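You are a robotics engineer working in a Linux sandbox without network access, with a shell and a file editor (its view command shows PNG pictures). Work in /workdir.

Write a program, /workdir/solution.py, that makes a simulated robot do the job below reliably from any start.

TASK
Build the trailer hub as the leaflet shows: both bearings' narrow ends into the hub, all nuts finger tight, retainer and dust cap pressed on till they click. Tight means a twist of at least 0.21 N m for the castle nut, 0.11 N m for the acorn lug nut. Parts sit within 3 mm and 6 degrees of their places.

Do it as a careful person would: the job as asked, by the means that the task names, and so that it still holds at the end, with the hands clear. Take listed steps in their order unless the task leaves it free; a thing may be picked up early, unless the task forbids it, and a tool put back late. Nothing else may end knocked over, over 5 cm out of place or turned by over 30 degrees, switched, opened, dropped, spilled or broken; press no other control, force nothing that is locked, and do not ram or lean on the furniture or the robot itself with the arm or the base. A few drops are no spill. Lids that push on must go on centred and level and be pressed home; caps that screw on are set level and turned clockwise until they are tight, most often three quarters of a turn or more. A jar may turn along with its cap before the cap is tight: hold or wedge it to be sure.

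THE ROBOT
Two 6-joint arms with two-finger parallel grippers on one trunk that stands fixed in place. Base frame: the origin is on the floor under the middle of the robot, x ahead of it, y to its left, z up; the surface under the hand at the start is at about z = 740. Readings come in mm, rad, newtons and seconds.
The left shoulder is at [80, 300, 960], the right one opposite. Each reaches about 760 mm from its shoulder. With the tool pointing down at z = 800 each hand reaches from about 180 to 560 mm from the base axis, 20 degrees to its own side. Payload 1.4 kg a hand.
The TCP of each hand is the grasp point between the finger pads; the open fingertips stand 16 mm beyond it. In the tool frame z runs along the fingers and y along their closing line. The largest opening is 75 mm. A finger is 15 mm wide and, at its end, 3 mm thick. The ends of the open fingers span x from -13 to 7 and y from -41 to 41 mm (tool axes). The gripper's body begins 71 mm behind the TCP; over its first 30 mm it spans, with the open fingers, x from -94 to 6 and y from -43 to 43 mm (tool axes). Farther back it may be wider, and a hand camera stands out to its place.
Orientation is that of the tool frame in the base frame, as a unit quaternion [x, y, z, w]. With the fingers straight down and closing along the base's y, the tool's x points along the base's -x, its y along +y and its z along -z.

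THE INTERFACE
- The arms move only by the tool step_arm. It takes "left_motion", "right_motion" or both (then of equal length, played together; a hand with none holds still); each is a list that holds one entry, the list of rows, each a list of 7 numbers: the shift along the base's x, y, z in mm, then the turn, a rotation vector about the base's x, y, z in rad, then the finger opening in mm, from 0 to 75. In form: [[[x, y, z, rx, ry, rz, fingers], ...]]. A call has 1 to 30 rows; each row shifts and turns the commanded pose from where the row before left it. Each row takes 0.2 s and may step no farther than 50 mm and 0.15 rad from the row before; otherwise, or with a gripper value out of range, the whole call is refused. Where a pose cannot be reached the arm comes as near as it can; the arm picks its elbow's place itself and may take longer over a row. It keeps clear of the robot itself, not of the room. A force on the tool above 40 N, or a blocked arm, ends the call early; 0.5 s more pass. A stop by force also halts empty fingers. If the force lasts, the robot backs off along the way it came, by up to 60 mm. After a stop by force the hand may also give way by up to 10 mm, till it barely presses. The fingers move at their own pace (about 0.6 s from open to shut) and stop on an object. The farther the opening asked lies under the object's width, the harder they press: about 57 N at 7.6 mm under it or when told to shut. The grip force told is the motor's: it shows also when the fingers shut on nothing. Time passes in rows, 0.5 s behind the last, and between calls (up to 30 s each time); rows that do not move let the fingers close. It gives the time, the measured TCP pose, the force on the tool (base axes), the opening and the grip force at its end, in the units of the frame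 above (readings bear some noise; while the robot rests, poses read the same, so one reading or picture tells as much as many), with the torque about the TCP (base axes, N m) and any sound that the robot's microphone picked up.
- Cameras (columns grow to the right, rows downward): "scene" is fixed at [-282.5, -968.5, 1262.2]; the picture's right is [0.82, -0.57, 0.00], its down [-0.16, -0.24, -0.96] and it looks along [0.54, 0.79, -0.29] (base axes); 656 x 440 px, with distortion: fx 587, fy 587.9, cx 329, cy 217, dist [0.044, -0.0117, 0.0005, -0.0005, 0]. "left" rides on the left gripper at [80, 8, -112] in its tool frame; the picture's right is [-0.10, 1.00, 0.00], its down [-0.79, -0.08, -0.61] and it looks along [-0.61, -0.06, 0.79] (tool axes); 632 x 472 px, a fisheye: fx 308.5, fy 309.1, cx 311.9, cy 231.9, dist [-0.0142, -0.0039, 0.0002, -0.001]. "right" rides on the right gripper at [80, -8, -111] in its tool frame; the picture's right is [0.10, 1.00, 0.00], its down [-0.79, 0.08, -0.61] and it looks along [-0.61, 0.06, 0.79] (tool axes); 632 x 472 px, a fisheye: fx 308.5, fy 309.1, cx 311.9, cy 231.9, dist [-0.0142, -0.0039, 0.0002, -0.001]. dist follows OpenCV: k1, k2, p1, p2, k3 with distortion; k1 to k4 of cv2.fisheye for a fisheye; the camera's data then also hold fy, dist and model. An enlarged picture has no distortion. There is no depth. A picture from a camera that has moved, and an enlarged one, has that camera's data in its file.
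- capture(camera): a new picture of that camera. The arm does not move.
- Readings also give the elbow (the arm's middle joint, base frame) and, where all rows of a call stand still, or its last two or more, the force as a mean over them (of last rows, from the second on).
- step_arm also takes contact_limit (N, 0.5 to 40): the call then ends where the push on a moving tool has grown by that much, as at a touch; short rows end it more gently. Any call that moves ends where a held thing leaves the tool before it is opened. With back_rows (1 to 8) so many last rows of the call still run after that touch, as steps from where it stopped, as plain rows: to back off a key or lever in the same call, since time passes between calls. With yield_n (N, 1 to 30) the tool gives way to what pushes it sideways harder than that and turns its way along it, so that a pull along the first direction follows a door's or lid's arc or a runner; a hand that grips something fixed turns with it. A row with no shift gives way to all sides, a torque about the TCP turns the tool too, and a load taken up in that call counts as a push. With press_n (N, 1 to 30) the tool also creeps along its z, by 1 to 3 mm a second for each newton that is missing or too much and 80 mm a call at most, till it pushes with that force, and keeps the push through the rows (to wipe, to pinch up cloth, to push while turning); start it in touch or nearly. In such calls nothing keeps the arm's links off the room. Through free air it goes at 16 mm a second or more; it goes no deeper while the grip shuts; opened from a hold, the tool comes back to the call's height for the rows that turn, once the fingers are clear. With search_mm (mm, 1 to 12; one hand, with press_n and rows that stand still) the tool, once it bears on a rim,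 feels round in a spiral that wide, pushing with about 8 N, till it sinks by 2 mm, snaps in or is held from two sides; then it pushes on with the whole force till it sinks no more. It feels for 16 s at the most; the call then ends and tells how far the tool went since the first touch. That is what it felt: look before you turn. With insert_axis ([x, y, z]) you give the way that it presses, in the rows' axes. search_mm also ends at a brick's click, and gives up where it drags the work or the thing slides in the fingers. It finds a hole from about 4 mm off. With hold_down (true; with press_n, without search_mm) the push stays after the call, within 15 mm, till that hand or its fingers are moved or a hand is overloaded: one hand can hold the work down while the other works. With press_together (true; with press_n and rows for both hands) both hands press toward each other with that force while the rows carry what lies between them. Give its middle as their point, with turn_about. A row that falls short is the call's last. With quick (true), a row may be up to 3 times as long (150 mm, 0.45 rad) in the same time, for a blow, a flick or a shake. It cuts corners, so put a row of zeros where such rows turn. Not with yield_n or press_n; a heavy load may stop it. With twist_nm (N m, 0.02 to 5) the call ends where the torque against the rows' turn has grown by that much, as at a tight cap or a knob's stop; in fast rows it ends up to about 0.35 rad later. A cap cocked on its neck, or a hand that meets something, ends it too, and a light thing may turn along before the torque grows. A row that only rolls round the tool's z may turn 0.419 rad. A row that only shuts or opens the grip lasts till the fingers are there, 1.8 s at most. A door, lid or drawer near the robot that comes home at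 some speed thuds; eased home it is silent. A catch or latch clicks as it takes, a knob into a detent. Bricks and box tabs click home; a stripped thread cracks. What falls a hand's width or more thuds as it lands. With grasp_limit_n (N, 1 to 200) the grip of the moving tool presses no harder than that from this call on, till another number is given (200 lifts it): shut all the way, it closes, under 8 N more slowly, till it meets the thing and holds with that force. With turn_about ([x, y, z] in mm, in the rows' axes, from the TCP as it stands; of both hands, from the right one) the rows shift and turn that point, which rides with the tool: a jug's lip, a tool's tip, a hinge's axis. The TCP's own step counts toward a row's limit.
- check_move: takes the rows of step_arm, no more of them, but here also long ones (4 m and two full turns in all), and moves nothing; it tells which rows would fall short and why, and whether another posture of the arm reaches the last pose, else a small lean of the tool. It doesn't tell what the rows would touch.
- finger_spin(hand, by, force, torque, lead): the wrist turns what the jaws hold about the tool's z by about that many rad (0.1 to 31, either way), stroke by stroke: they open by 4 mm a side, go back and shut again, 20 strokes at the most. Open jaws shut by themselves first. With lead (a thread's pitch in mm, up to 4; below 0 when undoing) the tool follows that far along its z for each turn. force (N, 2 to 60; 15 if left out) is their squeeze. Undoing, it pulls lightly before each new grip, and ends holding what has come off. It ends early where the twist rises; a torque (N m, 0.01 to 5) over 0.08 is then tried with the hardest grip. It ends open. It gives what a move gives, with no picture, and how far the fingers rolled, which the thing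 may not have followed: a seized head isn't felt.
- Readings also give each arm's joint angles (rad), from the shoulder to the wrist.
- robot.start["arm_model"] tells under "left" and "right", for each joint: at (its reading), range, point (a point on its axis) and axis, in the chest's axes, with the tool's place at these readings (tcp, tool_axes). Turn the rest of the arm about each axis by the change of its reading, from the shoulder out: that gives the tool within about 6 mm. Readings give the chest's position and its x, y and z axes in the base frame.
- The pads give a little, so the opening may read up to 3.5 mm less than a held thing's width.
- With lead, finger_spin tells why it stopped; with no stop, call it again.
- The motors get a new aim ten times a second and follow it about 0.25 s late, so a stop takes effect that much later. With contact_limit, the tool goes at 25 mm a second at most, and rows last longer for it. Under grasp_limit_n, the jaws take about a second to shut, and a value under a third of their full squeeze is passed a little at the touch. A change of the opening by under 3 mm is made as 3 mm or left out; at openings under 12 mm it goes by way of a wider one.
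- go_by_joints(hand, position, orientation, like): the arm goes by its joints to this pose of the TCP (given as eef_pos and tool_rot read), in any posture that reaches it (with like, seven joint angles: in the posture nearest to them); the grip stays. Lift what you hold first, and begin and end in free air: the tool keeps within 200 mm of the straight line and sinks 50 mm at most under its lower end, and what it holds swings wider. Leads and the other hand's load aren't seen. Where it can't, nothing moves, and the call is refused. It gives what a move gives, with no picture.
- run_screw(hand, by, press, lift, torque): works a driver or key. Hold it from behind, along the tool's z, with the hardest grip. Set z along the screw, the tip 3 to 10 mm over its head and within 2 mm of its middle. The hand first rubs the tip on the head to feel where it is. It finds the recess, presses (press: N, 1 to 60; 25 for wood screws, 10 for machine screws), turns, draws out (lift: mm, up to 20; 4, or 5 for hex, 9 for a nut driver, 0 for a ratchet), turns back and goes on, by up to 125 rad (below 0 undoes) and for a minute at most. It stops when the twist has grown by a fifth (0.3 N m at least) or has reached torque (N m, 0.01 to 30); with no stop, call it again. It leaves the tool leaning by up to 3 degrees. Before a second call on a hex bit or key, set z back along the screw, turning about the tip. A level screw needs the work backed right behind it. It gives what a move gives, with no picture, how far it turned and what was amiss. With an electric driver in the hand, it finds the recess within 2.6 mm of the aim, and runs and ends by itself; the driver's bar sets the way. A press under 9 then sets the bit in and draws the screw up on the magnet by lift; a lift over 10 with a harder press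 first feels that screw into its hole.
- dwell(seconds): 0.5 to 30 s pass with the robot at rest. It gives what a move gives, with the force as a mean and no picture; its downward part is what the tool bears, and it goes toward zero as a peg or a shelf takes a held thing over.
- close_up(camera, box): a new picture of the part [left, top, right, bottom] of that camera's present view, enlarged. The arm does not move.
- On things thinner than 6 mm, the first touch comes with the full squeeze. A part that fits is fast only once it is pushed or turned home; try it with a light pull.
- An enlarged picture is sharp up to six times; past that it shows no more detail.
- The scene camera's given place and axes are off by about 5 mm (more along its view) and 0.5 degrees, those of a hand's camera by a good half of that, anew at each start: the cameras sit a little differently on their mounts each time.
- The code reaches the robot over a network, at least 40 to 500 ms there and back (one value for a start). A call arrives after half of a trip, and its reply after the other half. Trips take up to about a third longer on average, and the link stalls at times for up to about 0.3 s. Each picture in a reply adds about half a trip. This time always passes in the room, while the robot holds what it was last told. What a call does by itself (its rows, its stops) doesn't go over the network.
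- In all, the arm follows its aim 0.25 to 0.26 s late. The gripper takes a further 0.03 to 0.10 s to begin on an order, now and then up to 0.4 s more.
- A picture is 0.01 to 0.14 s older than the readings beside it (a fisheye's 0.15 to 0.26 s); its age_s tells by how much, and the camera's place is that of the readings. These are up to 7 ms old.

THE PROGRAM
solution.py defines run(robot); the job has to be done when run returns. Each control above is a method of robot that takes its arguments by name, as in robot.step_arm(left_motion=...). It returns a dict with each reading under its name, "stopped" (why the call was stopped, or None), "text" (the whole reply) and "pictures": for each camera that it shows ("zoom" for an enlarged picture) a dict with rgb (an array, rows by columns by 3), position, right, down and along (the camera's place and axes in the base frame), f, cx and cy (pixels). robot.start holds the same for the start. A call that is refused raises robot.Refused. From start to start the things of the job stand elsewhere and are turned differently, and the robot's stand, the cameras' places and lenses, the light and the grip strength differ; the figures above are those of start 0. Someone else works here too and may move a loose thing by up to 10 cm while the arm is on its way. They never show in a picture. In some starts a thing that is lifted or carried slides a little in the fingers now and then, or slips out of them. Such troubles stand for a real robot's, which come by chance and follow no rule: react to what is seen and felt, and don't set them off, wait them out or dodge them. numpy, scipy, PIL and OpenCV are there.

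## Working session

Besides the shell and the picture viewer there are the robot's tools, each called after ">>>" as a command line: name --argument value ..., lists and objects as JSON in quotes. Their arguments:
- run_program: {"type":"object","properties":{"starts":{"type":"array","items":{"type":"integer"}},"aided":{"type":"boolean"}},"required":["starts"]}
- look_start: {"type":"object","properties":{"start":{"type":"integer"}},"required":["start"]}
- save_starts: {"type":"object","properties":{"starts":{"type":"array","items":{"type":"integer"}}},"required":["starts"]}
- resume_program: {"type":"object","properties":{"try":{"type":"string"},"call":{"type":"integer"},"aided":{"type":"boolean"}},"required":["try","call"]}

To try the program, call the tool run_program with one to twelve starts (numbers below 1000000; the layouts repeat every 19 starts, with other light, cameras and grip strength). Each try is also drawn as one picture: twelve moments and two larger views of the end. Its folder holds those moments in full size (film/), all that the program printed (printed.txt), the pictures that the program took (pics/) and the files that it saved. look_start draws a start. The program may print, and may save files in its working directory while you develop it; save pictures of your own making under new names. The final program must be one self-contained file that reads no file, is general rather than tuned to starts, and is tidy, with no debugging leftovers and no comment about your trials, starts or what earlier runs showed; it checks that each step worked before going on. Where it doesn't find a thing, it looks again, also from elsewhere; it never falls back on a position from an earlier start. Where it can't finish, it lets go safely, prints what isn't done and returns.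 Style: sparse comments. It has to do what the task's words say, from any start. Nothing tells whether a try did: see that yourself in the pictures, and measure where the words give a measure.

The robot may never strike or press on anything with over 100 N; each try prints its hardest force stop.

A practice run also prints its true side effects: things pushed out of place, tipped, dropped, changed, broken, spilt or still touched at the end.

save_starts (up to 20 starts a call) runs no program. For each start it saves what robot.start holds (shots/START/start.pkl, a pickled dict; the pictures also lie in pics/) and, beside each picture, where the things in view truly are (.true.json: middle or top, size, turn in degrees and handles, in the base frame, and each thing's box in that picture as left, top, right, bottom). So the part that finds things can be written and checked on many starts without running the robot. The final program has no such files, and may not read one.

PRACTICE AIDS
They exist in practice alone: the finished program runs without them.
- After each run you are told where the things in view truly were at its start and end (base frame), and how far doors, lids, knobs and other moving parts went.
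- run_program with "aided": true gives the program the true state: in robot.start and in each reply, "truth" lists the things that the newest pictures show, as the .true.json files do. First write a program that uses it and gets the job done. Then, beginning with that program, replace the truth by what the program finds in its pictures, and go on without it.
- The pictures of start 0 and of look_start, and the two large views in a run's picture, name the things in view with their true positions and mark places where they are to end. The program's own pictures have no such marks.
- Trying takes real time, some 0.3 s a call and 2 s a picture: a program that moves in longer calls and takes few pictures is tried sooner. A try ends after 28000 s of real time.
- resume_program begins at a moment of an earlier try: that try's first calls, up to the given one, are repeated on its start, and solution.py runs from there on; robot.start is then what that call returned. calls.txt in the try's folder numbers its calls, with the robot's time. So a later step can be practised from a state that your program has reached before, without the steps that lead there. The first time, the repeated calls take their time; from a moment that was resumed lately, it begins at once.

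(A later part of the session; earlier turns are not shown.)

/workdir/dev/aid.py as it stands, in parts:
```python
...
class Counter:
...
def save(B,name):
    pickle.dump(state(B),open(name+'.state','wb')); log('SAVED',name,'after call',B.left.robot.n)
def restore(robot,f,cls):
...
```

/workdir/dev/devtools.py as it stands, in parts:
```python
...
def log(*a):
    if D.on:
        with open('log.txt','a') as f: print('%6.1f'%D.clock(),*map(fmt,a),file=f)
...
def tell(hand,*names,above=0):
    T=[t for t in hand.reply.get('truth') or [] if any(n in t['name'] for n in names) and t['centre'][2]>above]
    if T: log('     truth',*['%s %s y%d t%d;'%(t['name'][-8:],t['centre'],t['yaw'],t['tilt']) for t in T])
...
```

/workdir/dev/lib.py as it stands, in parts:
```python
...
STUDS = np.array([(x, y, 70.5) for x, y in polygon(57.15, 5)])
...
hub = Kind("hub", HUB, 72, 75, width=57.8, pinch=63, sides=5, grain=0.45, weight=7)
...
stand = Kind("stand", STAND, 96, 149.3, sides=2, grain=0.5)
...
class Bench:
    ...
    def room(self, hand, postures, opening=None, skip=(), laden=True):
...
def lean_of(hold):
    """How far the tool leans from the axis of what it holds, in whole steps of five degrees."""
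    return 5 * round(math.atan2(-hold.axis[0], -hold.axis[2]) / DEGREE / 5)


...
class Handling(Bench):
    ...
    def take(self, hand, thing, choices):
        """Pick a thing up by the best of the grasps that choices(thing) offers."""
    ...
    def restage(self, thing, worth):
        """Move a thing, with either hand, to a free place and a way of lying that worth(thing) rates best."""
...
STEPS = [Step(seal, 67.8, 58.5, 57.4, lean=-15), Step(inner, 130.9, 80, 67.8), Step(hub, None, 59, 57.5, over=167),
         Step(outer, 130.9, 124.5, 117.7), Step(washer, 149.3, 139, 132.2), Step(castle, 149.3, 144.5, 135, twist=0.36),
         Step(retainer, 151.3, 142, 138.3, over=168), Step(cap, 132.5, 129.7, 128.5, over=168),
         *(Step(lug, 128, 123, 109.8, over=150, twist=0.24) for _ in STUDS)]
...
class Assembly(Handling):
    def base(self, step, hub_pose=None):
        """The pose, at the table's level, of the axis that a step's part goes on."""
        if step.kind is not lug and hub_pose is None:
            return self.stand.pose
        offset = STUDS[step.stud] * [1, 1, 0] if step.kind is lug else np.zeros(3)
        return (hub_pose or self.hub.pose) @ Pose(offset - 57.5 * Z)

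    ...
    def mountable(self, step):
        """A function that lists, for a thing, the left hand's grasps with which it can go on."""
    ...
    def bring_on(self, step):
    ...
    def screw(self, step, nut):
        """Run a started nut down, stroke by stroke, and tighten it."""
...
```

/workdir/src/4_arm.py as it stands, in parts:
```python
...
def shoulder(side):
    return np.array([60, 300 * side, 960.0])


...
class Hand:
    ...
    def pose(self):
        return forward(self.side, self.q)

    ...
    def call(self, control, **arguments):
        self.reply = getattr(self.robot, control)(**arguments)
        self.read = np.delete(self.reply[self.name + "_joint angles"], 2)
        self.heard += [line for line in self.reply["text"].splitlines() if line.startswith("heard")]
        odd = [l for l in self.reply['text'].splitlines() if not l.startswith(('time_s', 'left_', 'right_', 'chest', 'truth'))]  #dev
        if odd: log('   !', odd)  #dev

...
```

```bash
cd /workdir; cat src/7_skills.py src/8_fit.py
```

```text
# ---------------------------------------------------------------- taking and setting down

LEANS = np.r_[-175:180:10, -90, 0, 90, 180] * DEGREE
GAPE = 14


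class Missing(Trouble):
    """A thing is not where it was believed to be."""


def lean_of(hold):
    """How far the tool leans from the axis of what it holds, in whole steps of five degrees."""
    return 5 * round(math.atan2(-hold.axis[0], -hold.axis[2]) / DEGREE / 5)


def comfort(postures):
    return 0.4 * abs(postures[0][5]) + 4 * max(0, 0.35 - ease(postures).min())


class Handling(Bench):
    def grasps(self, hand, thing, suits=lambda lean: True):
        """The free grasps of a thing as (cost, tool pose), with the jaws square to its sides."""
        kind, axis = thing.kind, thing.pose.axis
        lying = abs(axis[2]) < 0.6
        frame = thing.pose.R if kind.sides == 6 else kind.posed(thing.centre, axis).R
        step = 20 if kind.sides != 6 else 30 if lying else 60
        point, tools = thing.pose @ (kind.pinch * Z), []
        for lean in (lean for lean in LEANS if suits(round(lean / DEGREE))):
            for R in (frame @ tool_axes(a * DEGREE, lean) for a in range(0, 360, step)):
                if R[2, 2] < -0.55 and abs(R[2, 1]) < (0.3 if lying else 0.65):
                    tool = Pose(point - R @ PINCH, R)
                    if min(ease(inverse(hand.side, tool.shifted(h * Z))) for h in (0, 45)) > 0.04:
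                        tools.append(tool)
        if not tools:
            return []
        opening = self.gape(thing)
        flat = kind is washer and not lying and thing.pose.p[2] < self.ground(thing.centre) + 4
        floor = self.ground(thing.centre) + (0.3 if flat else 1.8)
        tips = gripper_balls(hand.side, opening)[:12]
        tools = [tool.shifted(np.clip(floor - ((tool @ tips[:, :3])[:, 2] - tips[:, 3]).min(), 0, 8) * Z) for tool in tools]
        postures = np.array([[inverse(hand.side, tool.shifted(h * Z)) for h in (0, 10, 25, 45)] for tool in tools])
        rooms = self.room(hand, postures.reshape(-1, 6), opening, [thing], laden=False).reshape(-1, 4)
        return [(comfort(q) + 2 * abs(tool.R[2, 1]) + 0.25 * max(0, 9 - room[1:].min()), tool)
                for tool, q, room in zip(tools, postures, rooms) if room[0] > 0.2 and room[1:].min() > 1.5]

    @staticmethod
    def gape(thing):
        kind = thing.kind
        return min(75.0, GAPE + (2 * kind.radius if kind.sides == 6 and abs(thing.pose.axis[2]) < 0.6 else kind.width))

    def screens(self, hand):
        """What hides a part of the view: the fingers and what they hold."""
        return [(fingers(hand.width), hand.pose)] + ([(hand.held.kind.shape, hand.part)] if hand.held else [])

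    def see(self, hand, thing, reach, picture=None, others=()):
        """The pose of a thing that lies within reach mm of its believed place."""
        kind = thing.kind
        picture = picture or hand.look((thing.centre, kind.span + reach + 10))
        ray = unit(thing.centre - picture.pose.p)
        poses = kind.spins(thing.pose)
        if abs(thing.pose.axis[2]) < 0.6:
            poses += [thing.pose.turned(about(2, a), thing.centre) for a in (-0.2, 0.2)]
        guesses = [pose.shifted(ray * depth) for pose in poses for depth in ((0, -8, 8) if reach > 8 else (0,))]
        pose, score = locate(picture, kind, guesses, reach, (4, 0.06), [*self.screens(hand), *others])
        log('  see', kind.name, pose and (pose.p - thing.pose.p, round(angle(pose.axis, Z) / DEGREE, 1)), score)  #dev
        if score < 0.4:
            raise Missing(kind.name)
        return kind.nearest(pose, thing.pose)

    def feel(self, hand, picture, others=()):
        """Measure anew how the held thing sits in the fingers."""
        kind = hand.held.kind
        if kind is seal and hand.width < 45:
            squash = hand.width / 50
            kind = Kind(kind.name, [Squashed(SEAL[0], (1.3 - 0.3 * squash, squash, 1))], 27, kind.height)
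            across = unit(np.cross(hand.hold.axis, np.cross(Y, hand.hold.axis)))
            hand.hold = Pose(hand.hold.p, np.c_[np.cross(across, hand.hold.axis), across, hand.hold.axis])
        others, guess = [self.screens(hand)[0], *others], hand.part
        pose, score = locate(picture, kind, kind.spins(guess) if kind is hub else [guess], 5, (3, 0.08), others)
        if score < 0.5:
            tipped = [guess.turned(turn(hand.pose.R[:, 1] * a), hand.pose @ PINCH) for a in np.arange(-0.6, 0.7, 0.15)]
            pose, score = max((pose, score), locate(picture, kind, tipped, 12, (3, 0.08), others), key=lambda fit: fit[1])
        if score < 0.3:
            raise Trouble("cannot make out the " + kind.name)
        hold = hand.pose.inv @ kind.nearest(pose, guess)
        log('  feel', kind.name, hold.p - hand.hold.p, rotvec(swing(hand.hold.axis, hold.axis)) / DEGREE, score, 'w', hand.width)  #dev
        hand.hold = hold

    @staticmethod
    def grasped(hand, kind):
        if kind is seal:
            return hand.reply[hand.name + "_gripper_force"] > 0.8
        return 0.8 * kind.width - 2 < hand.width < 2 * kind.radius + 2

    def take(self, hand, thing, choices):
        """Pick a thing up by the best of the grasps that choices(thing) offers."""
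        kind = thing.kind
        self.make_way(hand)
        tool = min(choices(thing), key=lambda choice: choice[0])[1]
        for _ in range(3):
            hand.opening = self.gape(thing)
            self.travel(hand, tool.shifted(45 * Z))
            self.take_bearings(hand, thing, self.see(hand, thing, 24))
            options = [(cost + 3 * angle(other.R[:, 0], tool.R[:, 0]), other) for cost, other in choices(thing)]
            if not options:
                raise Trouble("no free grasp")
            before, tool = tool, min(options, key=lambda choice: choice[0])[1]
            if np.linalg.norm(rotvec(tool.R @ before.R.T)) < 0.4:
                break
        else:
            raise Trouble("no steady grasp")
        hold = tool.inv @ thing.pose
        hand.line(tool.shifted(14 * Z))
        seen = self.see(hand, thing, 7)
        if angle(seen.axis, thing.pose.axis) < 4 * DEGREE and abs(seen.axis[2]) > 0.6:
            seen = seen.turned(swing(seen.axis, thing.pose.axis), seen @ (kind.middle * Z))
        tool = seen @ hold.inv
        hand.line(tool.shifted(1.5 * Z), step=6)
        hand.settle(tool, weights=(0.6, 0.6, 1), rounds=3)
        if kind is washer and thing.pose.p[2] < self.ground(thing.centre) + 4:
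            self.touch_down(hand, PINCH, 6)
        log('  gripping, miss', hand.pose.inv @ tool.p)  #dev
        hand.grip(34 if kind is seal else 0, 30 if kind is cap else 200)
        hand.held, hand.hold = thing, hand.pose.inv @ seen
        hand.line(hand.pose.shifted(40 * Z), step=12)
        log('  lifted', kind.name, 'w', hand.width, hand.reply[hand.name + '_gripper_force'])  #dev
        if not self.grasped(hand, kind):
            raise Trouble("missed the " + kind.name)
        self.feel(hand, hand.look((hand.part @ (kind.middle * Z), kind.span + 18)))

    def take_bearings(self, hand, thing, seen):
        """Make the hand's reckoning agree with the known place of a thing that it sees from near by."""
        kind, centre = thing.kind, seen @ (thing.kind.middle * Z)
        known = thing.centre.copy()
        if np.linalg.norm(centre[:2] - known[:2]) > 16:
            known[:2] = centre[:2]
        hand.register(centre, known)
        for level in (Z, -Z):
            if angle(seen.axis, level) < 4 * DEGREE:
                seen = seen.turned(swing(seen.axis, level), centre)
        thing.pose = seen.shifted(known - centre)

    @staticmethod
    def touch_down(hand, point, most, step=4.0):
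        """Go down gently till something bears."""
        for _ in range(int(most / step) + 1):
            height = (hand.pose @ point)[2]
            hand.dip(step, point, 1.0)
            if height - (hand.pose @ point)[2] < 0.4 * step:
                break
        hand.relax()

    @staticmethod
    def let_go(hand, rise=45):
        thing, hand.held = hand.held, None
        thing.pose = hand.pose @ hand.hold
        hand.grip(min(75, max(hand.width, thing.kind.width) + 9))
        hand.line(hand.pose.shifted(rise * Z), step=12)

    def free_spots(self, thing):
        """Places with nothing near, on the bare table or the bare board."""
        spots = np.array([(x, y, self.ground(np.array([x, y, 0]))) for x in range(270, 560, 22) for y in range(-160, 520, 22)])
        solids = [s for s in self.solids(self.left, [thing]) if s[7] < TABLE + 130]
        reach, free = thing.kind.span + 20, []
        for spot in spots[np.linalg.norm(spots[:, :2] - self.stand.pose.p[:2], axis=1) > 125 + thing.kind.span]:
            ring = [(x, y, 0) for x, y in polygon(reach - 8, 8)] + spot
            higher = [s for s in solids if s[8] > spot[2] + 1]
            clear = min(gaps(np.array([[[*spot[:2], min(s[8], spot[2] + 60), 0]]]), [s])[0] for s in higher)
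            if clear > reach and all(self.ground(p) == spot[2] for p in ring):
                free.append((spot, clear))
        return free

    def setting(self, hand, hold, rest):
        """The best (cost, tool pose) to set a held thing down as rest lies, turned about its axis at will."""
        kind, best = rest.kind, None
        lying, hold = abs(rest.pose.axis[2]) < 0.6, self.squared(hold)
        for spin in range(0, 360, 180 if lying else 30):
            tool = kind.posed(rest.centre, rest.pose.axis, spin * DEGREE) @ hold.inv
            postures = np.array([inverse(hand.side, tool.shifted(h * Z)) for h in (2, 40)])
            if tool.R[2, 2] < -0.55 and ease(postures).min() > 0.05 and (not best or comfort(postures) < best[0]):
                low, high = self.room(hand, postures, self.gape(rest), [rest], laden=False)
                if low > -1 and high > 10:
                    best = comfort(postures), tool
        return best

    @staticmethod
    def squared(hold):
        """The same hold with the thing's y as near as can be to the closing line."""
        across = unit(Y - hold.axis * hold.axis[1])
        return Pose(hold.p, np.c_[np.cross(across, hold.axis), across, hold.axis])

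    def restage(self, thing, worth):
        """Move a thing, with either hand, to a free place and a way of lying that worth(thing) rates best."""
        kind, up = thing.kind, thing.pose.axis[2]
        spots = sorted(self.free_spots(thing), key=lambda free: self.random.uniform(0, 60) - min(free[1], 70)
                       + 0.4 * abs(np.linalg.norm(free[0][:2] - shoulder(1)[:2]) - 390)
                       + 0.25 * np.linalg.norm(free[0] - thing.centre))
        rests = []
        for spot, _ in spots[:24]:
            toward = bearing_of(shoulder(1) - spot) + self.random.uniform(-0.7, 0.7)
            level = np.array([math.cos(toward), math.sin(toward), 0])
            for axis in [Z] if up > 0.6 else [Z, level] if up > -0.6 else [level, -Z]:
                rest = Thing(kind, kind.posed(spot + kind.rise(axis) * Z, axis, np.pi / 6))
                self.things[self.things.index(thing)] = rest
                rests.append((worth(rest) + len(rests) / 30, rest))
                self.things[self.things.index(rest)] = thing
        rests.sort(key=lambda rest: rest[0])

        def best_setting(hand, hold):
            fits = ((value, self.setting(hand, hold, rest)) for value, rest in rests)
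            found = list(itertools.islice(((value + fit[0], fit[1]) for value, fit in fits if fit), 3))
            return min(found, key=lambda fit: fit[0]) if found else None

        def choices(hand):
            settings, options = {}, []
            for cost, tool in self.grasps(hand, thing):
                hold = tool.inv @ thing.pose
                lean = lean_of(hold)
                if lean not in settings:
                    settings[lean] = best_setting(hand, hold)
                if settings[lean]:
                    options.append((cost + settings[lean][0] + angle(tool.axis, -Z), tool))
            return options

        plans = [(min(cost for cost, _ in options), hand) for hand in self.hands for options in [choices(hand)] if options]
        if not plans:
            raise Trouble("cannot move the " + kind.name)
        hand = min(plans, key=lambda plan: plan[0])[1]
        log('restage', kind.name, thing.centre, [(c, h.name) for c, h in plans], 'rests', [round(r[0], 1) for r in rests[:6]])  #dev
        self.take(hand, thing, lambda _: choices(hand))
        plan = best_setting(hand, hand.hold)
        if not plan:
            raise Trouble("nowhere to put the " + kind.name)
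        self.put(hand, plan[1])

    def put(self, hand, tool):
        thing = hand.held
        self.travel(hand, tool.shifted(35 * Z))
        hand.line(tool.shifted(8 * Z), step=10)
        self.touch_down(hand, hand.hold.p, 24)
        self.let_go(hand)
        seen = self.see(hand, thing, 12)
        centre = seen @ (thing.kind.middle * Z)
        thing.pose = seen.shifted((self.ground(centre) + thing.kind.rise(seen.axis) - centre[2]) * Z)
        log('  put', thing.kind.name, thing.centre, thing.pose.axis)  #dev


# ---------------------------------------------------------------- putting the parts on

class Step:
    """How a part goes on, in heights of its lower face: where it meets a rim, is let go and ends."""

    def __init__(self, kind, mouth, low, seat, lean=12, over=164.0, twist=0.0):
        self.kind, self.mouth, self.low, self.seat = kind, mouth, low, seat
        self.lean, self.over, self.twist, self.stud = lean, over, twist, None


STEPS = [Step(seal, 67.8, 58.5, 57.4, lean=-15), Step(inner, 130.9, 80, 67.8), Step(hub, None, 59, 57.5, over=167),
         Step(outer, 130.9, 124.5, 117.7), Step(washer, 149.3, 139, 132.2), Step(castle, 149.3, 144.5, 135, twist=0.36),
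         Step(retainer, 151.3, 142, 138.3, over=168), Step(cap, 132.5, 129.7, 128.5, over=168),
         *(Step(lug, 128, 123, 109.8, over=150, twist=0.24) for _ in STUDS)]
GAP = 3.0
PITCH = 1.5
HEADINGS = np.arange(36) * 10 * DEGREE


def runs(free):
    """For each of a ring of places, how many free ones follow it downward and upward."""
    twice = np.r_[free, free].astype(int)
    count = lambda row: int(np.cumprod(row[1:len(free)]).sum())
    return [(count(twice[i + len(free)::-1]), count(twice[i:])) for i in range(len(free))]


class Assembly(Handling):
    def base(self, step, hub_pose=None):
        """The pose, at the table's level, of the axis that a step's part goes on."""
        if step.kind is not lug and hub_pose is None:
            return self.stand.pose
        offset = STUDS[step.stud] * [1, 1, 0] if step.kind is lug else np.zeros(3)
        return (hub_pose or self.hub.pose) @ Pose(offset - 57.5 * Z)

    def sight(self, hand, step, picture):
        """The step's axis as a picture shows it."""
        others = self.screens(hand) + [(t.kind.shape, t.pose) for t in self.mounted if t is not self.hub]
        if not self.hub:
            pose = self.sight_stand(hand, picture, 8, others)
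< truncated lines 287-293 >
...e.pose.p)
        pose, score = locate(picture, hub, [self.hub.pose.shifted(ray * d) for d in (0, -5, 5)], 8, (6, 0.04), others)
        if score < 0.65:
            pose, score = locate(picture, hub, hub.spins(self.hub.pose), 12, (6, 0.04), others, tries=4)
        if score < 0.4:
            raise Trouble("cannot make out the hub")
        pose = hub.nearest(pose, self.hub.pose)
        spun = about(2, bearing_of(pose.R[:, 0]) - bearing_of(self.hub.pose.R[:, 0]))
        log('  hub', pose @ (90 * Z) - self.hub.pose @ (90 * Z), 'tilt', angle(pose.axis, Z) / DEGREE, 'spun', rotvec(spun)[2] / DEGREE, score)  #dev
        for thing in self.mounted:
            if thing.kind in (hub, lug):
                thing.pose = thing.pose.turned(spun, self.stand.pose.p)
        return self.base(step, pose)

    def view_of_work(self, hand, step):
        spots = [(self.hub.pose @ (55 * Z), 85) if self.hub else (self.stand.pose @ ((step.mouth or 70) * 0.6 * Z), 100)]
        if hand.held:
            spots.append((hand.part @ (step.kind.middle * Z), step.kind.span + 10))
        return hand.look(*spots)

    def headings(self, hand, step, hold, heights, opening):
        """The postures, at some heights, that hold a part on its axis at each heading, and which of them are free."""
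        base, hold = Pose(self.base(step).p), self.squared(hold)
        tools = [[base @ Pose(h * Z, about(2, heading)) @ hold.inv for h in heights] for heading in HEADINGS]
        postures = np.array([[inverse(hand.side, tool) for tool in column] for column in tools])
        free = ease(postures).min(1) > 0.04
        if free.any():
            rooms = self.room(hand, postures[free].reshape(-1, 6), opening, laden=False)
            free[free] = rooms.reshape(-1, len(heights)).min(1) > 0.8
        return postures, free

    def approach(self, hand, step, hold):
        """The best (cost, tool pose) from which to bring a part down, held so."""
        postures, free = self.headings(hand, step, hold, (step.over, (step.over + step.low) / 2, step.low), step.kind.width + 6)
        screens = [t for t in self.mounted if t.kind is cap]
        options = []
        for q, ok, (down, up) in zip(postures, free, runs(free)):
            eye = forward(hand.side, q[-1]) @ hand.mount.p
            mouth = self.base(step) @ [[0, 0, step.low + 6]]
            if ok and not any(CAP[0].hides(t.pose.inv @ mouth, t.pose.inv @ eye)[0] for t in screens):
                options.append((comfort(q) + 0.3 * max(0, 3 - min(down, up)), forward(hand.side, q[0])))
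        return min(options, key=lambda option: option[0]) if options else None

    def mountable(self, step):
        """A function that lists, for a thing, the left hand's grasps with which it can go on."""
        @functools.lru_cache(None)
        def cost_of(lean):
            if abs(lean) > 50 or (step.kind is hub and not 0 <= lean <= 25):
                return None
            R = tool_axes(0, lean * DEGREE)
            found = self.approach(self.left, step, Pose(max(step.kind.pinch, 7) * Z - R @ PINCH, R).inv)
            return found and found[0] + abs(lean - step.lean) / 16

        return lambda thing: [(cost + cost_of(lean_of(tool.inv @ thing.pose)), tool)
                              for cost, tool in self.grasps(self.left, thing, lambda lean: cost_of(lean) is not None)]

    def align(self, hand, step, height, aside=0.0, tolerance=0.9):
        """Bring the held part level and on its axis, as far over a height as the shoulder will then lower it."""
        for attempt in range(5):
            picture = self.view_of_work(hand, step)
            self.feel(hand, picture)
            part, target = hand.part, self.sight(hand, step, picture)
            place = target @ (height * Z) - GAP * hand.drift(hand.hold.p)[:3] + aside * unit(hand.pose.R[:, 0] * [1, 1, 0])
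            miss, tilt = part.p - place, angle(part.axis, target.axis)
            log('  align', miss, tilt / DEGREE); import devtools; devtools.compare(hand, step, target)  #dev
            if np.linalg.norm(miss[:2]) < tolerance + 0.15 * attempt and abs(miss[2]) < 2 and tilt < 1.8 * DEGREE:
                break
            goal = Pose(place, swing(part.axis, target.axis) @ part.R) @ hand.hold.inv
            if np.linalg.norm(miss) > 3 or tilt > 2 * DEGREE:
                hand.line(goal, step=10)
            hand.settle(goal, hand.hold.p, rounds=3)
        return target

    @staticmethod
    def height(hand, target):
        return (target.inv @ hand.part.p)[2]

    def wriggle(self, hand, wobble):
        """Turn the held part to and fro and round a small spiral, bearing on it lightly, so that it finds its way."""
        start, pivot = hand.pose, hand.part.p
        sweep_ = np.linspace(0, 1, 17)[1:]
        for extent in (0.4, 0.25, 0.12, 0.0):
            poses = [start.turned(about(2, -extent * math.sin(2 * np.pi * t)), pivot)
                     .shifted(wobble * math.sin(np.pi * t) * np.array([math.cos(12 * t), math.sin(12 * t), 0])) for t in sweep_]
            postures = np.array([inverse(hand.side, pose) for pose in poses])
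            rooms = self.room(hand, np.vstack([hand.q, postures]), hand.width, laden=False)
            if ease(postures).min() > -0.02 and rooms.min() > min(rooms[0], 3) - wobble - 0.5:
                break
        hand.follow(postures, rest=1, force=-4 * Z)

    def sink(self, hand, target, height, stride):
        """Lower the held part along its axis to a height; tells whether it got there."""
        catches = 0
        for _ in range(40):
            before = self.height(hand, target)
            depth = min(stride, before - height + 1.5)
            if before < height + 0.5 or catches > 2:
                break
            if stride < 5:
                hand.dip(depth, hand.hold.p)
            else:
                hand.line(Pose(target @ ((before - depth) * Z), hand.part.R) @ hand.hold.inv, step=6, rest=1)
            log('  sink', target.inv @ hand.part.p, hand.force)  #dev
            if before - self.height(hand, target) < 0.4 * depth:
                catches += 1
                self.wriggle(hand, 1.2 * catches)
                log('  wriggled', target.inv @ hand.part.p, hand.force)  #dev
        hand.relax()
        return self.height(hand, target) < height + 0.5

    def enter(self, hand, step):
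        """Feed the held part in past its rim; where it will not go, try a little to either side."""
        depth = min(6.0, step.mouth - step.low)
        for aside in (0, -1.6, 1.6, -3, 3):
            target = self.align(hand, step, step.mouth, aside)
            hand.dip(self.height(hand, target) - step.mouth + 1, hand.hold.p)
            self.sink(hand, target, step.mouth - depth, 3.5)
            picture = self.view_of_work(hand, step)
            self.feel(hand, picture)
            target = self.sight(hand, step, picture)
            height = self.height_seen(hand.part, step.kind, target, picture)
            log('  entered', target.inv @ hand.part.p, 'height', height, 'tilt', angle(hand.part.axis, target.axis) / DEGREE); import devtools; devtools.compare(hand, step, target)  #dev
            if height < step.mouth - 0.6 * depth and angle(hand.part.axis, target.axis) < 8 * DEGREE:
                return target
            hand.line(hand.pose.shifted((step.mouth + GAP + 1 - min(height, step.mouth)) * Z), step=4)
        raise Trouble("the " + step.kind.name + " will not go on")

    @staticmethod
    def height_seen(pose, kind, target, picture):
        """The height of a part on an axis, by its line of sight more than by its apparent size."""
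        centre, ray = target.inv @ (pose @ (kind.middle * Z)), unit(pose.p - picture.pose.p) @ target.R
        slide = -(centre[:2] @ ray[:2]) / (ray[:2] @ ray[:2] + 0.3)
        return centre[2] + slide * ray[2] - kind.middle

    def bring_on(self, step):
        hand = self.left
        plan = self.approach(hand, step, hand.hold)
        if not plan:
            raise Trouble("held badly")
        self.travel(hand, plan[1])
        if step.kind is hub:
            self.feel(hand, hand.look((hand.part @ (50 * Z), 90)))
            target = self.stand.pose
            goal = Pose(target @ (155 * Z), swing(hand.part.axis, Z) @ hand.part.R) @ hand.hold.inv
            hand.line(goal, step=8)
            hand.settle(goal, hand.hold.p, rounds=3)
        else:
            top = 151.5 if step.kind is cap else 149.3
            if step.kind is not lug and step.mouth < top - 5:
                target = self.align(hand, step, top, tolerance=2.2)
                if not self.sink(hand, target, step.mouth + GAP + 3, 16):
                    raise Trouble("caught on the spindle")
            target = self.enter(hand, step)
        if step.low < (step.mouth or 200) - 7 and not self.sink(hand, target, step.low, 14 if step.kind in (hub, inner) else 3.5):
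            if self.height(hand, target) > step.low + 4 and step.kind in (hub, seal):
                raise Trouble("caught on the spindle")

    def wrench_grasps(self, step):
        """A hold on a nut, and the first and last heading between which the hand can turn it."""
        best = None
        for lean in np.arange(-20, 46, 10) * DEGREE:
            R = tool_axes(0, lean)
            hold = Pose((step.kind.pinch + 1) * Z - R @ PINCH, R).inv
            postures, free = self.headings(self.left, step, hold, (step.seat, step.low), step.kind.width + 15)
            for i, (down, _) in enumerate(runs(free)):
                worth = min(down, 20) - abs(lean / DEGREE - 8) / 8 - comfort(postures[i]) - comfort(postures[i - down])
                if free[i] and down >= 4 and (not best or worth > best[0]):
                    best = worth, hold, HEADINGS[i], min(down, 24) * 10 * DEGREE
        if not best:
            raise Trouble("no room to turn the " + step.kind.name)
        log('  wrench', lean_of(best[1]), best[2] / DEGREE, best[3] / DEGREE)  #dev
        return best[1:]

    def stroke(self, hand, sweep_, squeeze, twist, pace=0.135):
        """Shut the fingers on a nut and turn it clockwise; tells how far, and whether the twist stopped it."""
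        start, pivot = hand.pose, hand.part.p
        postures = [inverse(hand.side, start.turned(about(2, -a), pivot).shifted(-a * PITCH / 2 / np.pi * Z))
                    for a in np.linspace(0, sweep_, int(sweep_ / pace) + 2)[1:]]
        hand.opening, stopped = 0.0, False
        try:
            hand.follow(postures, wait=5, rest=1, force=-1.5 * Z, grasp_limit_n=squeeze, twist_nm=twist)
        except Trouble as trouble:
            if "torque" not in str(trouble):
                raise
            stopped = True
        turned = -np.sum(wrapped(np.diff([0, -sweep_ / 2, rotvec(hand.pose.R @ start.R.T)[2]])))
        log('  stroke', turned / DEGREE, stopped, 'w', hand.width, 'drift', hand.part.p - pivot, hand.reply['left_ft_torque']); import devtools; devtools.tell(hand, 'nut', 'wheel hub', above=830)  #dev
        return turned, stopped

    def screw(self, step, nut):
        """Run a started nut down, stroke by stroke, and tighten it."""
        hand, kind = self.left, step.kind
        hold, first, span = self.wrench_grasps(step)
        hand.hold = self.squared(hand.hold)
        free = self.headings(hand, step, hand.hold, (step.low,), kind.width + 8)[1]
        room = runs(free)[round(bearing_of(hand.part.R[:, 0]) / DEGREE / 10) % 36][0]
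        if room > 1:
            self.stroke(hand, min(room - 1, 12) * 10 * DEGREE, 200, 0.15)
        self.let_go(hand, 25)
        nut.pose, near, stiff = Pose(self.base(step) @ (step.low * Z)), False, 0
        for _ in range(60):
            for attempt in range(3):
                heading = first - (first - bearing_of(nut.pose.R[:, 0]) + 0.05) % (np.pi / 3) + 0.05
                goal = Pose(nut.pose.p, about(2, heading)) @ hold.inv
                hand.opening = kind.width + 15
                if not near:
                    self.travel(hand, goal.shifted(22 * Z))
                elif attempt == 0:
                    back = (heading - bearing_of((hand.pose @ hold).R[:, 0])) % (2 * np.pi)
                    hand.follow([inverse(hand.side, goal.turned(about(2, -a), nut.pose.p))
                                 for a in np.linspace(back, 0, int(back / 0.25) + 2)[1:]], wait=3, quick=True, grasp_limit_n=200)
                else:
                    hand.line(goal, step=8)
                seen = self.see(hand, nut, 8, others=[(t.kind.shape, t.pose) for t in self.mounted if t.kind is cap])
                near, nut.pose = True, Pose(seen.p, about(2, bearing_of(seen.R[:, 0])))
                miss = (hand.pose @ hold).inv @ nut.pose
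                spin = (bearing_of(miss.R[:, 0]) + np.pi / 6) % (np.pi / 3) - np.pi / 6
                log('  regrip', miss.p, spin / DEGREE)  #dev
                if (abs(miss.p) < (3, 3.5, 3)).all() and abs(spin) < 0.2:
                    break
            hand.hold, sweep_ = hand.pose.inv @ nut.pose, min(np.pi, span - (first - heading))
            if sweep_ > np.pi / 3:
                sweep_ -= sweep_ % (np.pi / 3) - 0.02
            if stiff:
                turned, stopped = self.stroke(hand, min(sweep_, 0.7), 200, step.twist, 0.03)
            else:
                turned, stopped = self.stroke(hand, sweep_, 15, 0.15)
            nut.pose = Pose(nut.pose.p - turned * PITCH / 2 / np.pi * Z, about(2, -turned) @ nut.pose.R)
            if stiff and stopped and abs(hand.width - kind.width) < 2.5:
                hand.held = nut
                return self.let_go(hand, 30)
            stiff = stopped
        raise Trouble("the " + kind.name + " does not come tight")

    def press_home(self, step, thing):
        """Press on a part with the fingertips till it clicks."""
        hand, tip = self.left, np.array([2.0, 0, 16])
        top = step.seat + step.kind.height
        options = [self.approach(hand, Step(step.kind, None, top + 3, 0, over=top + 20), Pose(-R @ tip, R).inv)
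                   for R in (tool_axes(0, lean * DEGREE) for lean in (0, 10, 20, 30))]
        tool = min(((plan[0] + 0.5 * k, plan[1]) for k, plan in enumerate(options) if plan), key=lambda plan: plan[0])[1]
        hand.opening = 25.0 if step.kind is retainer else 13.0
        self.travel(hand, tool)
        target = self.sight(hand, step, self.view_of_work(hand, step))
        goal = Pose(target @ (top * Z) - 5 * hand.drift(tip)[:3] - tool.R @ tip, tool.R)
        hand.line(goal, step=8)
        hand.settle(goal, tip, rounds=3)
        self.touch_down(hand, tip, 10)
        hand.heard = []
        try:
            for force in (10, 18, 25, 31, 36):
                hand.push(force, tip)
                log('  push', force, target.inv @ (hand.pose @ tip), hand.force, hand.heard)  #dev
                if hand.heard:
                    break
        except Trouble:
            pass
        hand.relax()
        hand.line(hand.pose.shifted(25 * Z), step=10)
        return bool(hand.heard)
```

```bash
cd /workdir; sed -n 28,45p src/8_fit.py; cat dev/devtools.py; cat dev/aid.py | head -120; cat dev/x14.py; cat build.py; cat m.sh raw.sh
```

```text
    def base(self, step, hub_pose=None):
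        """The pose, at the table's level, of the axis that a step's part goes on."""
        if step.kind is not lug and hub_pose is None:
            return self.stand.pose
        offset = STUDS[step.stud] * [1, 1, 0] if step.kind is lug else np.zeros(3)
        return (hub_pose or self.hub.pose) @ Pose(offset - 57.5 * Z)

    def sight(self, hand, step, picture):
        """The step's axis as a picture shows it."""
        others = self.screens(hand) + [(t.kind.shape, t.pose) for t in self.mounted if t is not self.hub]
        if not self.hub:
            pose = self.sight_stand(hand, picture, 8, others)
            log('  stand', pose and pose @ (130 * Z) - self.stand.pose @ (130 * Z))  #dev
            if pose is None:
                raise Trouble("cannot make out the stand")
            return pose
        others = [(STAND[4:5], self.stand.pose)] + others[:2 if hand.held else 1] + [
            (t.kind.shape, t.pose) for t in self.mounted if t.kind in (castle, retainer, cap, lug)]
import numpy as np, cv2, os, pickle, time
np.set_printoptions(precision=2, suppress=True, linewidth=220)
class D: n=0; on=True; clock=lambda: 0; sink=None; raw=0; keep=True
def fmt(a): return '%.2f'%a if isinstance(a,(float,np.floating)) else a
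def log(*a):
    if D.on:
        with open('log.txt','a') as f: print('%6.1f'%D.clock(),*map(fmt,a),file=f)
def overlay(patch,items,label='',size=340):
    import lib
    scale=size/patch.rgb.shape[0]
    im=cv2.resize(patch.rgb[:,:,::-1].copy(),(size,size),interpolation=cv2.INTER_CUBIC if scale>1 else cv2.INTER_AREA)
    im=(255*(im/255.)**0.75).astype(np.uint8)
    for it in items:
        shape,pose=it[:2]; others=it[2] if len(it)>2 else ()
        P,T=lib.outline_of(shape,pose,patch.pose.p,others)
        if not len(P): continue
        uv,n,_=patch.project(pose@P,T@pose.R.T)
        for (u,v),(a,b) in zip((uv+.5)*scale-.5,n):
            cv2.line(im,(int((u-b)*16),int((v+a)*16)),(int((u+b)*16),int((v-a)*16)),(0,0,255),1,cv2.LINE_AA,4)
    cv2.putText(im,label,(3,14),0,0.45,(0,255,255),1)
    return im
def trace(name,patch,items,score=0):
    if not D.on and D.sink is None: return
    D.n+=1
    im=overlay(patch,items,'%d %s %.2f t%.0f'%(D.n,name,score,D.clock()))
    if D.sink is not None: D.sink.append(im)
    else:
        os.makedirs('tr',exist_ok=True); cv2.imwrite('tr/%03d_%s.jpg'%(D.n,name.replace(' ','')),im)
def keep(obj):
    if D.on and D.keep:
        os.makedirs('raw',exist_ok=True); D.raw+=1; pickle.dump(obj,open('raw/%03d.pkl'%D.raw,'wb'))
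def sheet(ims,cols,f='/tmp/m.png',size=None):
    if size: ims=[cv2.resize(i,(size,int(size*i.shape[0]/i.shape[1])),interpolation=cv2.INTER_AREA) for i in ims]
    h=max(i.shape[0] for i in ims); w=max(i.shape[1] for i in ims)
    M=np.zeros(((len(ims)+cols-1)//cols*h,cols*w,3),np.uint8)
    for k,i in enumerate(ims): M[k//cols*h:k//cols*h+i.shape[0],k%cols*w:k%cols*w+i.shape[1]]=i
    cv2.imwrite(f,M)
def moved(h,before,aims):
    if D.on:
        with open('moves.pkl','ab') as f: pickle.dump(dict(side=h.side,t=h.reply['time_s'],before=before,aim0=h.aim,aims=np.array(aims),read=h.read,held=h.held and h.held.kind.name,adrift=h.adrift,force=h.force,torque=np.array(h.reply[h.name+'_ft_torque']),text=h.reply['text']),f)
def truth_of(hand):
    return getattr(hand,'truth',None) or []
def tell(hand,*names,above=0):
    T=[t for t in hand.reply.get('truth') or [] if any(n in t['name'] for n in names) and t['centre'][2]>above]
    if T: log('     truth',*['%s %s y%d t%d;'%(t['name'][-8:],t['centre'],t['yaw'],t['tilt']) for t in T])
def compare(hand,step,target):
    key={'inner bearing':'bearing','outer bearing':'bearing','hub':'wheel hub'}.get(step.kind.name,step.kind.name)
    c=hand.part@np.array([0,0,step.kind.middle]); T=[t for t in truth_of(hand) if key in t['name']]
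    if not T: return
    t=min(T,key=lambda t:np.linalg.norm(np.array(t['centre'])-c)); H=[(t['centre'],t['yaw']) for t in truth_of(hand) if 'wheel hub' in t['name']]
    log('     cmp',step.kind.name,'rel',c-target.p,'true',t['centre'],'tilt',t['tilt'],'hub',H,'toolx',hand.pose.R[:,0])
from lib import *
import lib
STANDS=[(445,97),(505,150),(400,250),(445,150),(500,300),(490,310),(480,275),(510,215),(455,285),(535,145),(430,280),(450,140),(500,210),(440,100),(435,150),(455,100),(500,150),(490,220),(440,260)]
import pickle,os,re
def layout(): return int(re.search(r'start(\d+)',os.getcwd()).group(1))%19
def kind_of(t):
    n=t['name']
    if 'bearing' in n: return outer if t['tilt']>120 else inner
    return {'hub grease seal':seal,'alloy wheel hub':hub,'spindle washer':washer,'castle nut':castle,'nut retainer':retainer,'hub dust cap':cap,'acorn lug nut':lug}.get(n)
def from_truth(B,T):
    for t in T:
        k=kind_of(t)
        if k is None: continue
        R=about(2,t['yaw']*DEGREE)
        B.things.append(Thing(k,Pose(np.array(t['centre'])-R@[0,0,k.middle],R)))
def tell(reply,*names):
    for t in reply.get('truth') or []:
        if any(n in t['name'] for n in names): log('   truth',t['name'],t['centre'],'yaw',t['yaw'],'tilt',t['tilt'],t['foot_top_z'])
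def state(B):
    return dict(hands=[dict(offsets=h.offsets,mount=(h.mount.p,h.mount.R),given=(h.given.p,h.given.R),aim=h.aim,adrift=h.adrift,opening=h.opening,held=B.things.index(h.held) if h.held else None,hold=(h.hold.p,h.hold.R) if h.hold else None,lens=h.lens) for h in B.hands],
      things=[(t.kind.name,t.pose.p,t.pose.R) for t in B.things],mounted=[(t.kind.name,t.pose.p,t.pose.R) for t in B.mounted],stand=(B.stand.pose.p,B.stand.pose.R),
      sightings=[(h.name,r,s.p,s.R) for h,r,s in B.sightings],fixtures=B.fixtures,v=1,board=B.board and (B.board.pose.p,B.board.pose.R))
class Counter:
    def __init__(s,robot): s.r=robot; s.n=0; s.start=robot.start; s.Refused=robot.Refused
    def __getattr__(s,k):
        def f(**kw): s.n+=1; return getattr(s.r,k)(**kw)
        return f
def save(B,name):
    pickle.dump(state(B),open(name+'.state','wb')); log('SAVED',name,'after call',B.left.robot.n)
def restore(robot,f,cls):
    S=pickle.load(open(f,'rb')); K={k.name:k for k in vars(lib).values() if isinstance(k,Kind)}
    robot.start['pictures']=dict(left=S['hands'][0]['lens'],right=S['hands'][1]['lens'])
    B=cls(robot)
    B.things=[Thing(K[n],Pose(p,R)) for n,p,R in S['things']]; B.mounted=[Thing(K[n],Pose(p,R)) for n,p,R in S['mounted']]; B.stand=Thing(stand,Pose(*S['stand']))
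    B.sightings=[(getattr(B,n),r,Pose(p,R)) for n,r,p,R in S['sightings']]; B.fixtures=S['fixtures'] if S.get('v') else B.fixtures
    for h,s in zip(B.hands,S['hands']):
        h.offsets,_,h.mount,h.aim,h.adrift,h.opening=s['offsets'],s.get('load',0),Pose(*s['mount']),s['aim'],s['adrift'] or s['held'] is None,s['opening']
        h.given=Pose(*s['given'])
        if not S.get('v'): h.mount=h.mount.shifted(X)
        h.held=None if s['held'] is None else B.things[s['held']]; h.hold=Pose(*s['hold']) if s['hold'] else None
    B.hub=next((t for t in B.mounted if t.kind is hub),None)
    B.board=Thing(board,Pose(*S['board'])) if S.get('board') else None
    return B
def choose(B,h,thing,heights,leans,base=None,want=10,gape=16):
    best=None; base=base or B.stand.pose
    for lean,tool in B.grasps(thing,np.array(leans)*DEGREE):
        room=B.rate_grasp(h,thing,tool,gape)
        if room is None or room.min()<0.3: continue
        hold=tool.inv@thing.pose
        pl=list(B.placings(h,hold,base,heights,thing.kind))
        if not pl: continue
        q=inverse(h.side,tool)
        cost=abs(lean/DEGREE-want)/10+abs(q[5])*.5-min(ease(q),.4)*3-min(room[1:].min(),10)*.1
        if best is None or cost<best[0]: best=cost,lean,tool,room
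    log('choose',thing.kind.name,best and (best[1]/DEGREE,best[3],inverse(h.side,best[2])))
    return best[2]
def bring(B,h,heights,base=None):
    base=base or B.stand.pose
    pl=[(min(ease(qs).min(),.4)*3-abs(qs[0][5])*.3,part,qs) for part,qs in B.placings(h,h.hold,base,heights,h.held.kind) if B.room(h,qs,opening=h.held.kind.width-2,laden=False).min()>1]
    _,part,qs=max(pl,key=lambda a:a[0]); log('bring',qs[0],B.room(h,qs,laden=False))
    B.travel(h,forward(h.side,qs[0]))
def release(B,h,up):
    t=h.held; t.pose=h.pose@h.hold
    h.grip(h.width+9); h.held=None; B.things.remove(t); B.mounted.append(t); log('released',h.reply['text'][-200:].replace('\n','|') if 'sound' in h.reply['text'] else '')
    h.line(h.pose.shifted(up*Z),step=12)
    return t
def find(B,kind): return [t for t in B.things if t.kind is kind][0]
def standsight(B,h):
    def f(picture,others):
        p=B.sight_stand(h,picture,6,others+[(t.kind.shape,t.pose) for t in B.mounted])
        log('  stand',None if p is None else p@(140*Z)-B.stand.pose@(140*Z))
        return p or B.stand.pose
    return f
def hubsight(B,h):
    def f(picture,others):
        t=[t for t in B.mounted if t.kind is hub][0]
        p,s=locate(picture,hub,[t.pose.shifted(unit(t.centre-picture.pose.p)*d) for d in (0,-4,4)],6,(6,.04),others+[(STAND[4:5],B.stand.pose)]+[(m.kind.shape,m.pose) for m in B.mounted[3:]])
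        log('  hub',p@(90*Z)-t.pose@(90*Z),s); B.hubpose=p
        return Pose(p@(-57.5*Z),swing(Z,p.axis))
    return f
def at(h,T,name=''):
    p=h.pose@h.hold; log('  at',name,T.inv@p.p,np.degrees(rotvec(swing(T.axis,p.axis)))[:2],'F',h.force,'w',h.width,[l for l in h.reply['text'].split('\n') if not re.match('time_s|left_|right_|chest|left joints|truth',l)])
def enter(B,h,sight,spot,mouth,depth,gap=3,tol=1.,need=None):
    T=B.align(h,sight,spot,mouth,tol,gap); pt=h.hold.p; need=need or depth-1.5
    h.dip(gap+depth+1,pt); at(h,T,'dip')
    x=unit(h.pose.R[:,0]*[1,1,0]); y=np.cross(Z,x)
    for d in (-x,x,y,-y,-x,x):
        if (T.inv@(h.pose@pt))[2]<mouth-need: break
        z=(T.inv@(h.pose@pt))[2]
        q=h.q.copy(); J=jacobian(h.side,q,h.pose@pt); q[1]+=(z-mouth+depth)/-J[2,1]*.5
        aim=h.balanced(q,-3*Z,pt); aim[1]+=FRICTION[1]
        tq=J[:3].T@d*2.5/1000/STIFFNESS; aim[3:5]+=(tq+FRICTION*np.tanh(tq/.008))[3:5]
        h.send([(h.aim+aim)/2,aim,aim]); at(h,T,'scrub')
    h.relax()
    p=h.look((h.pose@pt,45),spot); B.feel(h,p); T=sight(p,[(fingers(h.width),h.pose),(h.held.kind.shape,h.pose@h.hold)]); at(h,T,'seen')
    return T
def txt(h): return [l.replace('left_ft_','') for l in h.reply['text'].split('\n') if not re.match('time_s|left_[egj]|left_tool|left_mean|right_|chest|left joints|truth',l)]
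def yaw(R): return math.atan2(R[1,0],R[0,0])
from aid import *
import devtools
def lying(c,yaw): 
    a=np.array([math.cos(yaw*DEGREE),math.sin(yaw*DEGREE),0]); return Thing(lug,lug.posed(np.array(c,float),a,np.pi/6*0))
def run(robot):
    robot=Counter(robot); B=restore(robot,'/workdir/runs/037_start2/capabove.state',Assembly); h=B.left
    B.board=Thing(board,Pose([344,-54,740],about(2,-94*DEGREE))); B.hub.pose=Pose(B.stand.pose@(57.5*Z),about(2,yaw(B.hub.pose.R)))
    for t,z in zip(B.mounted,(57.4,67.8,57.5,117.7,132.2,135,138.3)):
        if t is not B.hub: t.pose=B.stand.pose@Pose(z*Z)
    log([t.kind.name for t in B.mounted],[(t.kind.name,t.centre) for t in B.things])
    h.hold=h.hold.shifted(X); step=STEPS[7]; t=h.held
    B.bring_on(step); B.let_go(h,30); B.things.remove(t); t.pose=B.stand.pose@Pose(128.5*Z); B.mounted.append(t)
    log('click',B.press_home(step,t)); B.view_of_work(h,step); tell(vars(h),'cap')
    B.things=[]
    for c in ([307,220,750],[484,-12,750],[235,117,750],[536,165,750],[432,-216,750]):
        c=np.array(c,float); hand=h if c[1]>-100 else B.right; B.make_way(hand); hand.opening=75
        B.travel(hand,next(g for g in (B.viewpoint(hand,c,d,s*DEGREE) for d in (260,300,340) for s in (35,20,45,10)) if B.usable(hand,g)))
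        gs=[lug.posed(c,about(2,a)@X,0) for a in np.arange(24)*np.pi/12]
        p,s=locate(hand.look((c,50)),lug,gs,20,(4,.1),B.screens(hand),tries=5); t=Thing(lug,p); log(t.centre,p.axis,s)
        t.pose=p.shifted((750-t.centre[2])*Z); B.things.append(t)
    save(B,'lugs')
import sys,glob,re
src=''.join(open(f).read() for f in sorted(glob.glob('/workdir/src/*.py')))
open('/workdir/dev/lib.py','w').write(src)
if len(sys.argv)>1 and sys.argv[1]=='final':
    out=''.join(l for l in src.splitlines(True) if not l.rstrip().endswith('#dev'))
    open('/workdir/solution.py','w').write(out.rstrip()+'\n')
elif len(sys.argv)>1:
    import shutil,time,os
    d='/workdir/dev/snap/%d'%time.time(); os.makedirs(d,exist_ok=True); open(d+'/lib.py','w').write(src)
    open('/workdir/solution.py','w').write("import sys; sys.path[:0]=['%s','/workdir/dev']\nfrom lib import *\nfrom devtools import *\n"%d+open(sys.argv[1]).read())
#!/bin/bash
# m.sh run cols size [first last]
python3 - "$@" <<'P'
import sys,glob,cv2; sys.path.insert(0,'/workdir/dev')
from devtools import sheet
r=glob.glob('/workdir/runs/'+sys.argv[1]+'*')[0]; fs=sorted(glob.glob(r+'/tr/*.jpg'))
if len(sys.argv)>5: fs=[f for f in fs if int(sys.argv[4])<=int(f.split('/')[-1][:3])<=int(sys.argv[5])]
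elif len(sys.argv)>4: fs=[f for f in fs if any(k in f.split('/')[-1] for k in sys.argv[4].split(','))]
sheet([cv2.imread(f) for f in fs],int(sys.argv[2]),size=int(sys.argv[3]))
P
#!/bin/bash
# raw.sh run cols size n n n
python3 - "$@" <<'P'
import sys,glob,cv2,pickle,numpy as np; sys.path.insert(0,'/workdir/dev')
from devtools import sheet
r=glob.glob('/workdir/runs/'+sys.argv[1]+'*')[0]; fs=sorted(glob.glob(r+'/raw/*.pkl'))
if len(sys.argv)>4: fs=[fs[int(k)-(int(k)>0)] for k in sys.argv[4:]]
ims=[]
for f in fs:
    d=pickle.load(open(f,'rb')); im=(255*(d['data']['rgb'][:,:,::-1]/255.)**.75).astype(np.uint8).copy(); cv2.putText(im,'%s t%.0f'%(f[-7:-4],d['t']),(5,25),0,0.8,(0,255,255),2); ims.append(im)
sheet(ims,int(sys.argv[2]),size=int(sys.argv[3]))
P
```

```bash
cd /workdir; sed -i "s/('time_s', 'left_', 'right_', 'chest', 'truth'))/('time_s', 'left_', 'right_', 'chest', 'truth', 'left joints allow', 'right joints allow'))/" src/4_arm.py
cat > dev/x15.py <<'E'
from aid import *
import devtools
def run(robot):
    robot=Counter(robot); B=restore(robot,'/workdir/runs/041_start2/lugs.state',Assembly); h=B.left
    for k,step in enumerate(STEPS[8:10]):
        far=sorted(range(5),key=lambda i:-np.linalg.norm((B.hub.pose@STUDS[i]-shoulder(1))[:2]))
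        step.stud=far[k*4]
        direct=B.mountable(step)
        log('stud',step.stud,B.base(step).p,[(t.centre,len(direct(t))) for t in B.things])
        def worth(t):
            o=direct(t)
            return min(c for c,_ in o) if o else 9
        t=min(B.things,key=lambda t:worth(t)+np.linalg.norm(t.centre-B.stand.pose.p)/300)
        for _ in range(3):
            if direct(t): break
            B.restage(t,worth); tell(vars(h),'lug')
        B.take(h,t,direct); log('lean',lean_of(h.hold)); save(B,'lugheld%d'%k)
        B.bring_on(step); save(B,'lugon%d'%k)
        B.things.remove(t); B.screw(step,t); B.mounted.append(t); save(B,'lugtight%d'%k)
E
python3 build.py dev/x15.py
```

```text
(no output)
```

>>> resume_program --try "041_start2" --call 407 --aided true

```text
start 2: the program crashed; ended at 707 s after 2 calls; force stops 0; side effects: none; picture: runs/042_start2/film.png
truly, at the start (base frame, mm): hub grease seal middle [244.0, 370.0, 745.0], turned -85.0 degrees; tapered hub bearing middle [337.0, -32.0, 757.0], turned -138.0 degrees; alloy wheel hub middle [392.0, 498.0, 777.0], turned 173.0 degrees; tapered hub bearing middle [266.0, -113.0, 757.0], turned -94.0 degrees; spindle washer middle [350.0, -130.0, 759.0], turned -94.0 degrees; castle nut middle [294.0, 305.0, 748.0], turned 57.0 degrees; nut retainer middle [568.0, -88.0, 747.0], turned 147.0 degrees; hub dust cap middle [252.0, 497.0, 758.0], turned 118.0 degrees; acorn lug nut middle [307.0, 225.0, 750.0], turned 170.0 degrees; acorn lug nut middle [437.0, -206.0, 750.0], turned 149.0 degrees; acorn lug nut middle [486.0, -3.0, 750.0], turned -9.0 degrees; acorn lug nut middle [235.0, 125.0, 750.0], turned -42.0 degrees; acorn lug nut middle [533.0, 172.0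, 750.0], turned 120.0 degrees; hub parts board middle [347.0, -44.0, 749.0], turned -94.0 degrees; leaflet middle [707.0, 279.0, 873.0], turned -93.0 degrees
truly, at the end (base frame, mm): alloy wheel hub middle [400.0, 250.0, 834.0], turned 110.0 degrees; hub dust cap middle [400.0, 249.0, 885.0], turned 68.0 degrees; acorn lug nut middle [307.0, 225.0, 750.0], turned 170.0 degrees; acorn lug nut middle [437.0, -206.0, 750.0], turned 149.0 degrees; acorn lug nut middle [235.0, 125.0, 750.0], turned -42.0 degrees; acorn lug nut middle [533.0, 172.0, 750.0], turned 120.0 degrees
Traceback (most recent call last):
  File "solution.py", line 19, in run
    B.restage(t,worth); tell(vars(h),'lug')
    ~~~~~~~~~^^^^^^^^^
  File "/workdir/dev/snap/1798458272/lib.py", line 1139, in restage
    self.take(hand, thing, lambda _: choices(hand))
    ~~~~~~~~~^^^^^^^^^^^^^^^^^^^^^^^^^^^^^^^^^^^^^^
  File "/workdir/dev/snap/1798458272/lib.py", line 1011, in take
    self.travel(hand, tool.shifted(45 * Z))
    ~~~~~~~~~~~^^^^^^^^^^^^^^^^^^^^^^^^^^^^
  File "/workdir/dev/snap/1798458272/lib.py", line 831, in travel
    raise Trouble("no free way")
lib.Trouble: no free way
```

```bash
cd /workdir; cat runs/042_start2/log.txt; cat > dev/fake.py <<'E'
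import pickle,numpy as np,sys
sys.path.insert(0,'/workdir/dev')
from lib import *
import aid,devtools
class Fake:
    class Refused(Exception): pass
    def __init__(s,n=2): s.start=pickle.load(open('/workdir/shots/%d/start.pkl'%n,'rb'))
def load(f,cls,left=None,right=None):
    B=aid.restore(Fake(),f,cls)
    for h,q in zip(B.hands,(left,right)): h.read=h.aim if q is None else q
    return B
E
python3 - <<'E'
import sys; sys.path.insert(0,'/workdir/dev')
from fake import *
import os; os.chdir('/tmp')
B=load('/workdir/runs/041_start2/lugs.state',Assembly)
for h in B.hands: print(h.pose.p,h.q,B.room(h,[h.q]))
for t in B.things: print(t.centre,t.pose.axis)
E
```

```text
 700.5 stud 3 [456.54 224.65 739.86] [(array([306.92, 217.42, 750.  ]), 0), (array([482.82, -19.34, 750.  ]), 0), (array([228.85, 117.63, 750.  ]), 0), (array([535.25, 159.49, 750.  ]), 0), (array([ 423.01, -220.69,  750.  ]), 0)]
 700.5 restage lug nut [306.92 217.42 750.  ] [(np.float64(6.758666803059283), 'left'), (np.float64(7.235581164532582), 'right')] rests [np.float64(0.3), np.float64(0.4), np.float64(0.4), np.float64(0.4), np.float64(0.6), np.float64(0.6)]
 700.5   travel right [ 340.96 -453.34 1173.83] attempts 0 n 30
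[ 337.93  452.07 1176.97] [-0.51 -0.37  1.61  0.89  1.56 -0.01] [40.]
[ 386.53 -219.14  867.99] [0.25 0.27 1.96 0.67 1.59 0.03] [40.]
[306.92 217.42 750.  ] [ 0.23  0.97 -0.09]
[482.82 -19.34 750.  ] [-0.23 -0.97 -0.04]
[228.85 117.63 750.  ] [-0.7  -0.71 -0.  ]
[535.25 159.49 750.  ] [ 0.88  0.47 -0.03]
[ 423.01 -220.69  750.  ] [-0.53 -0.83  0.14]
```

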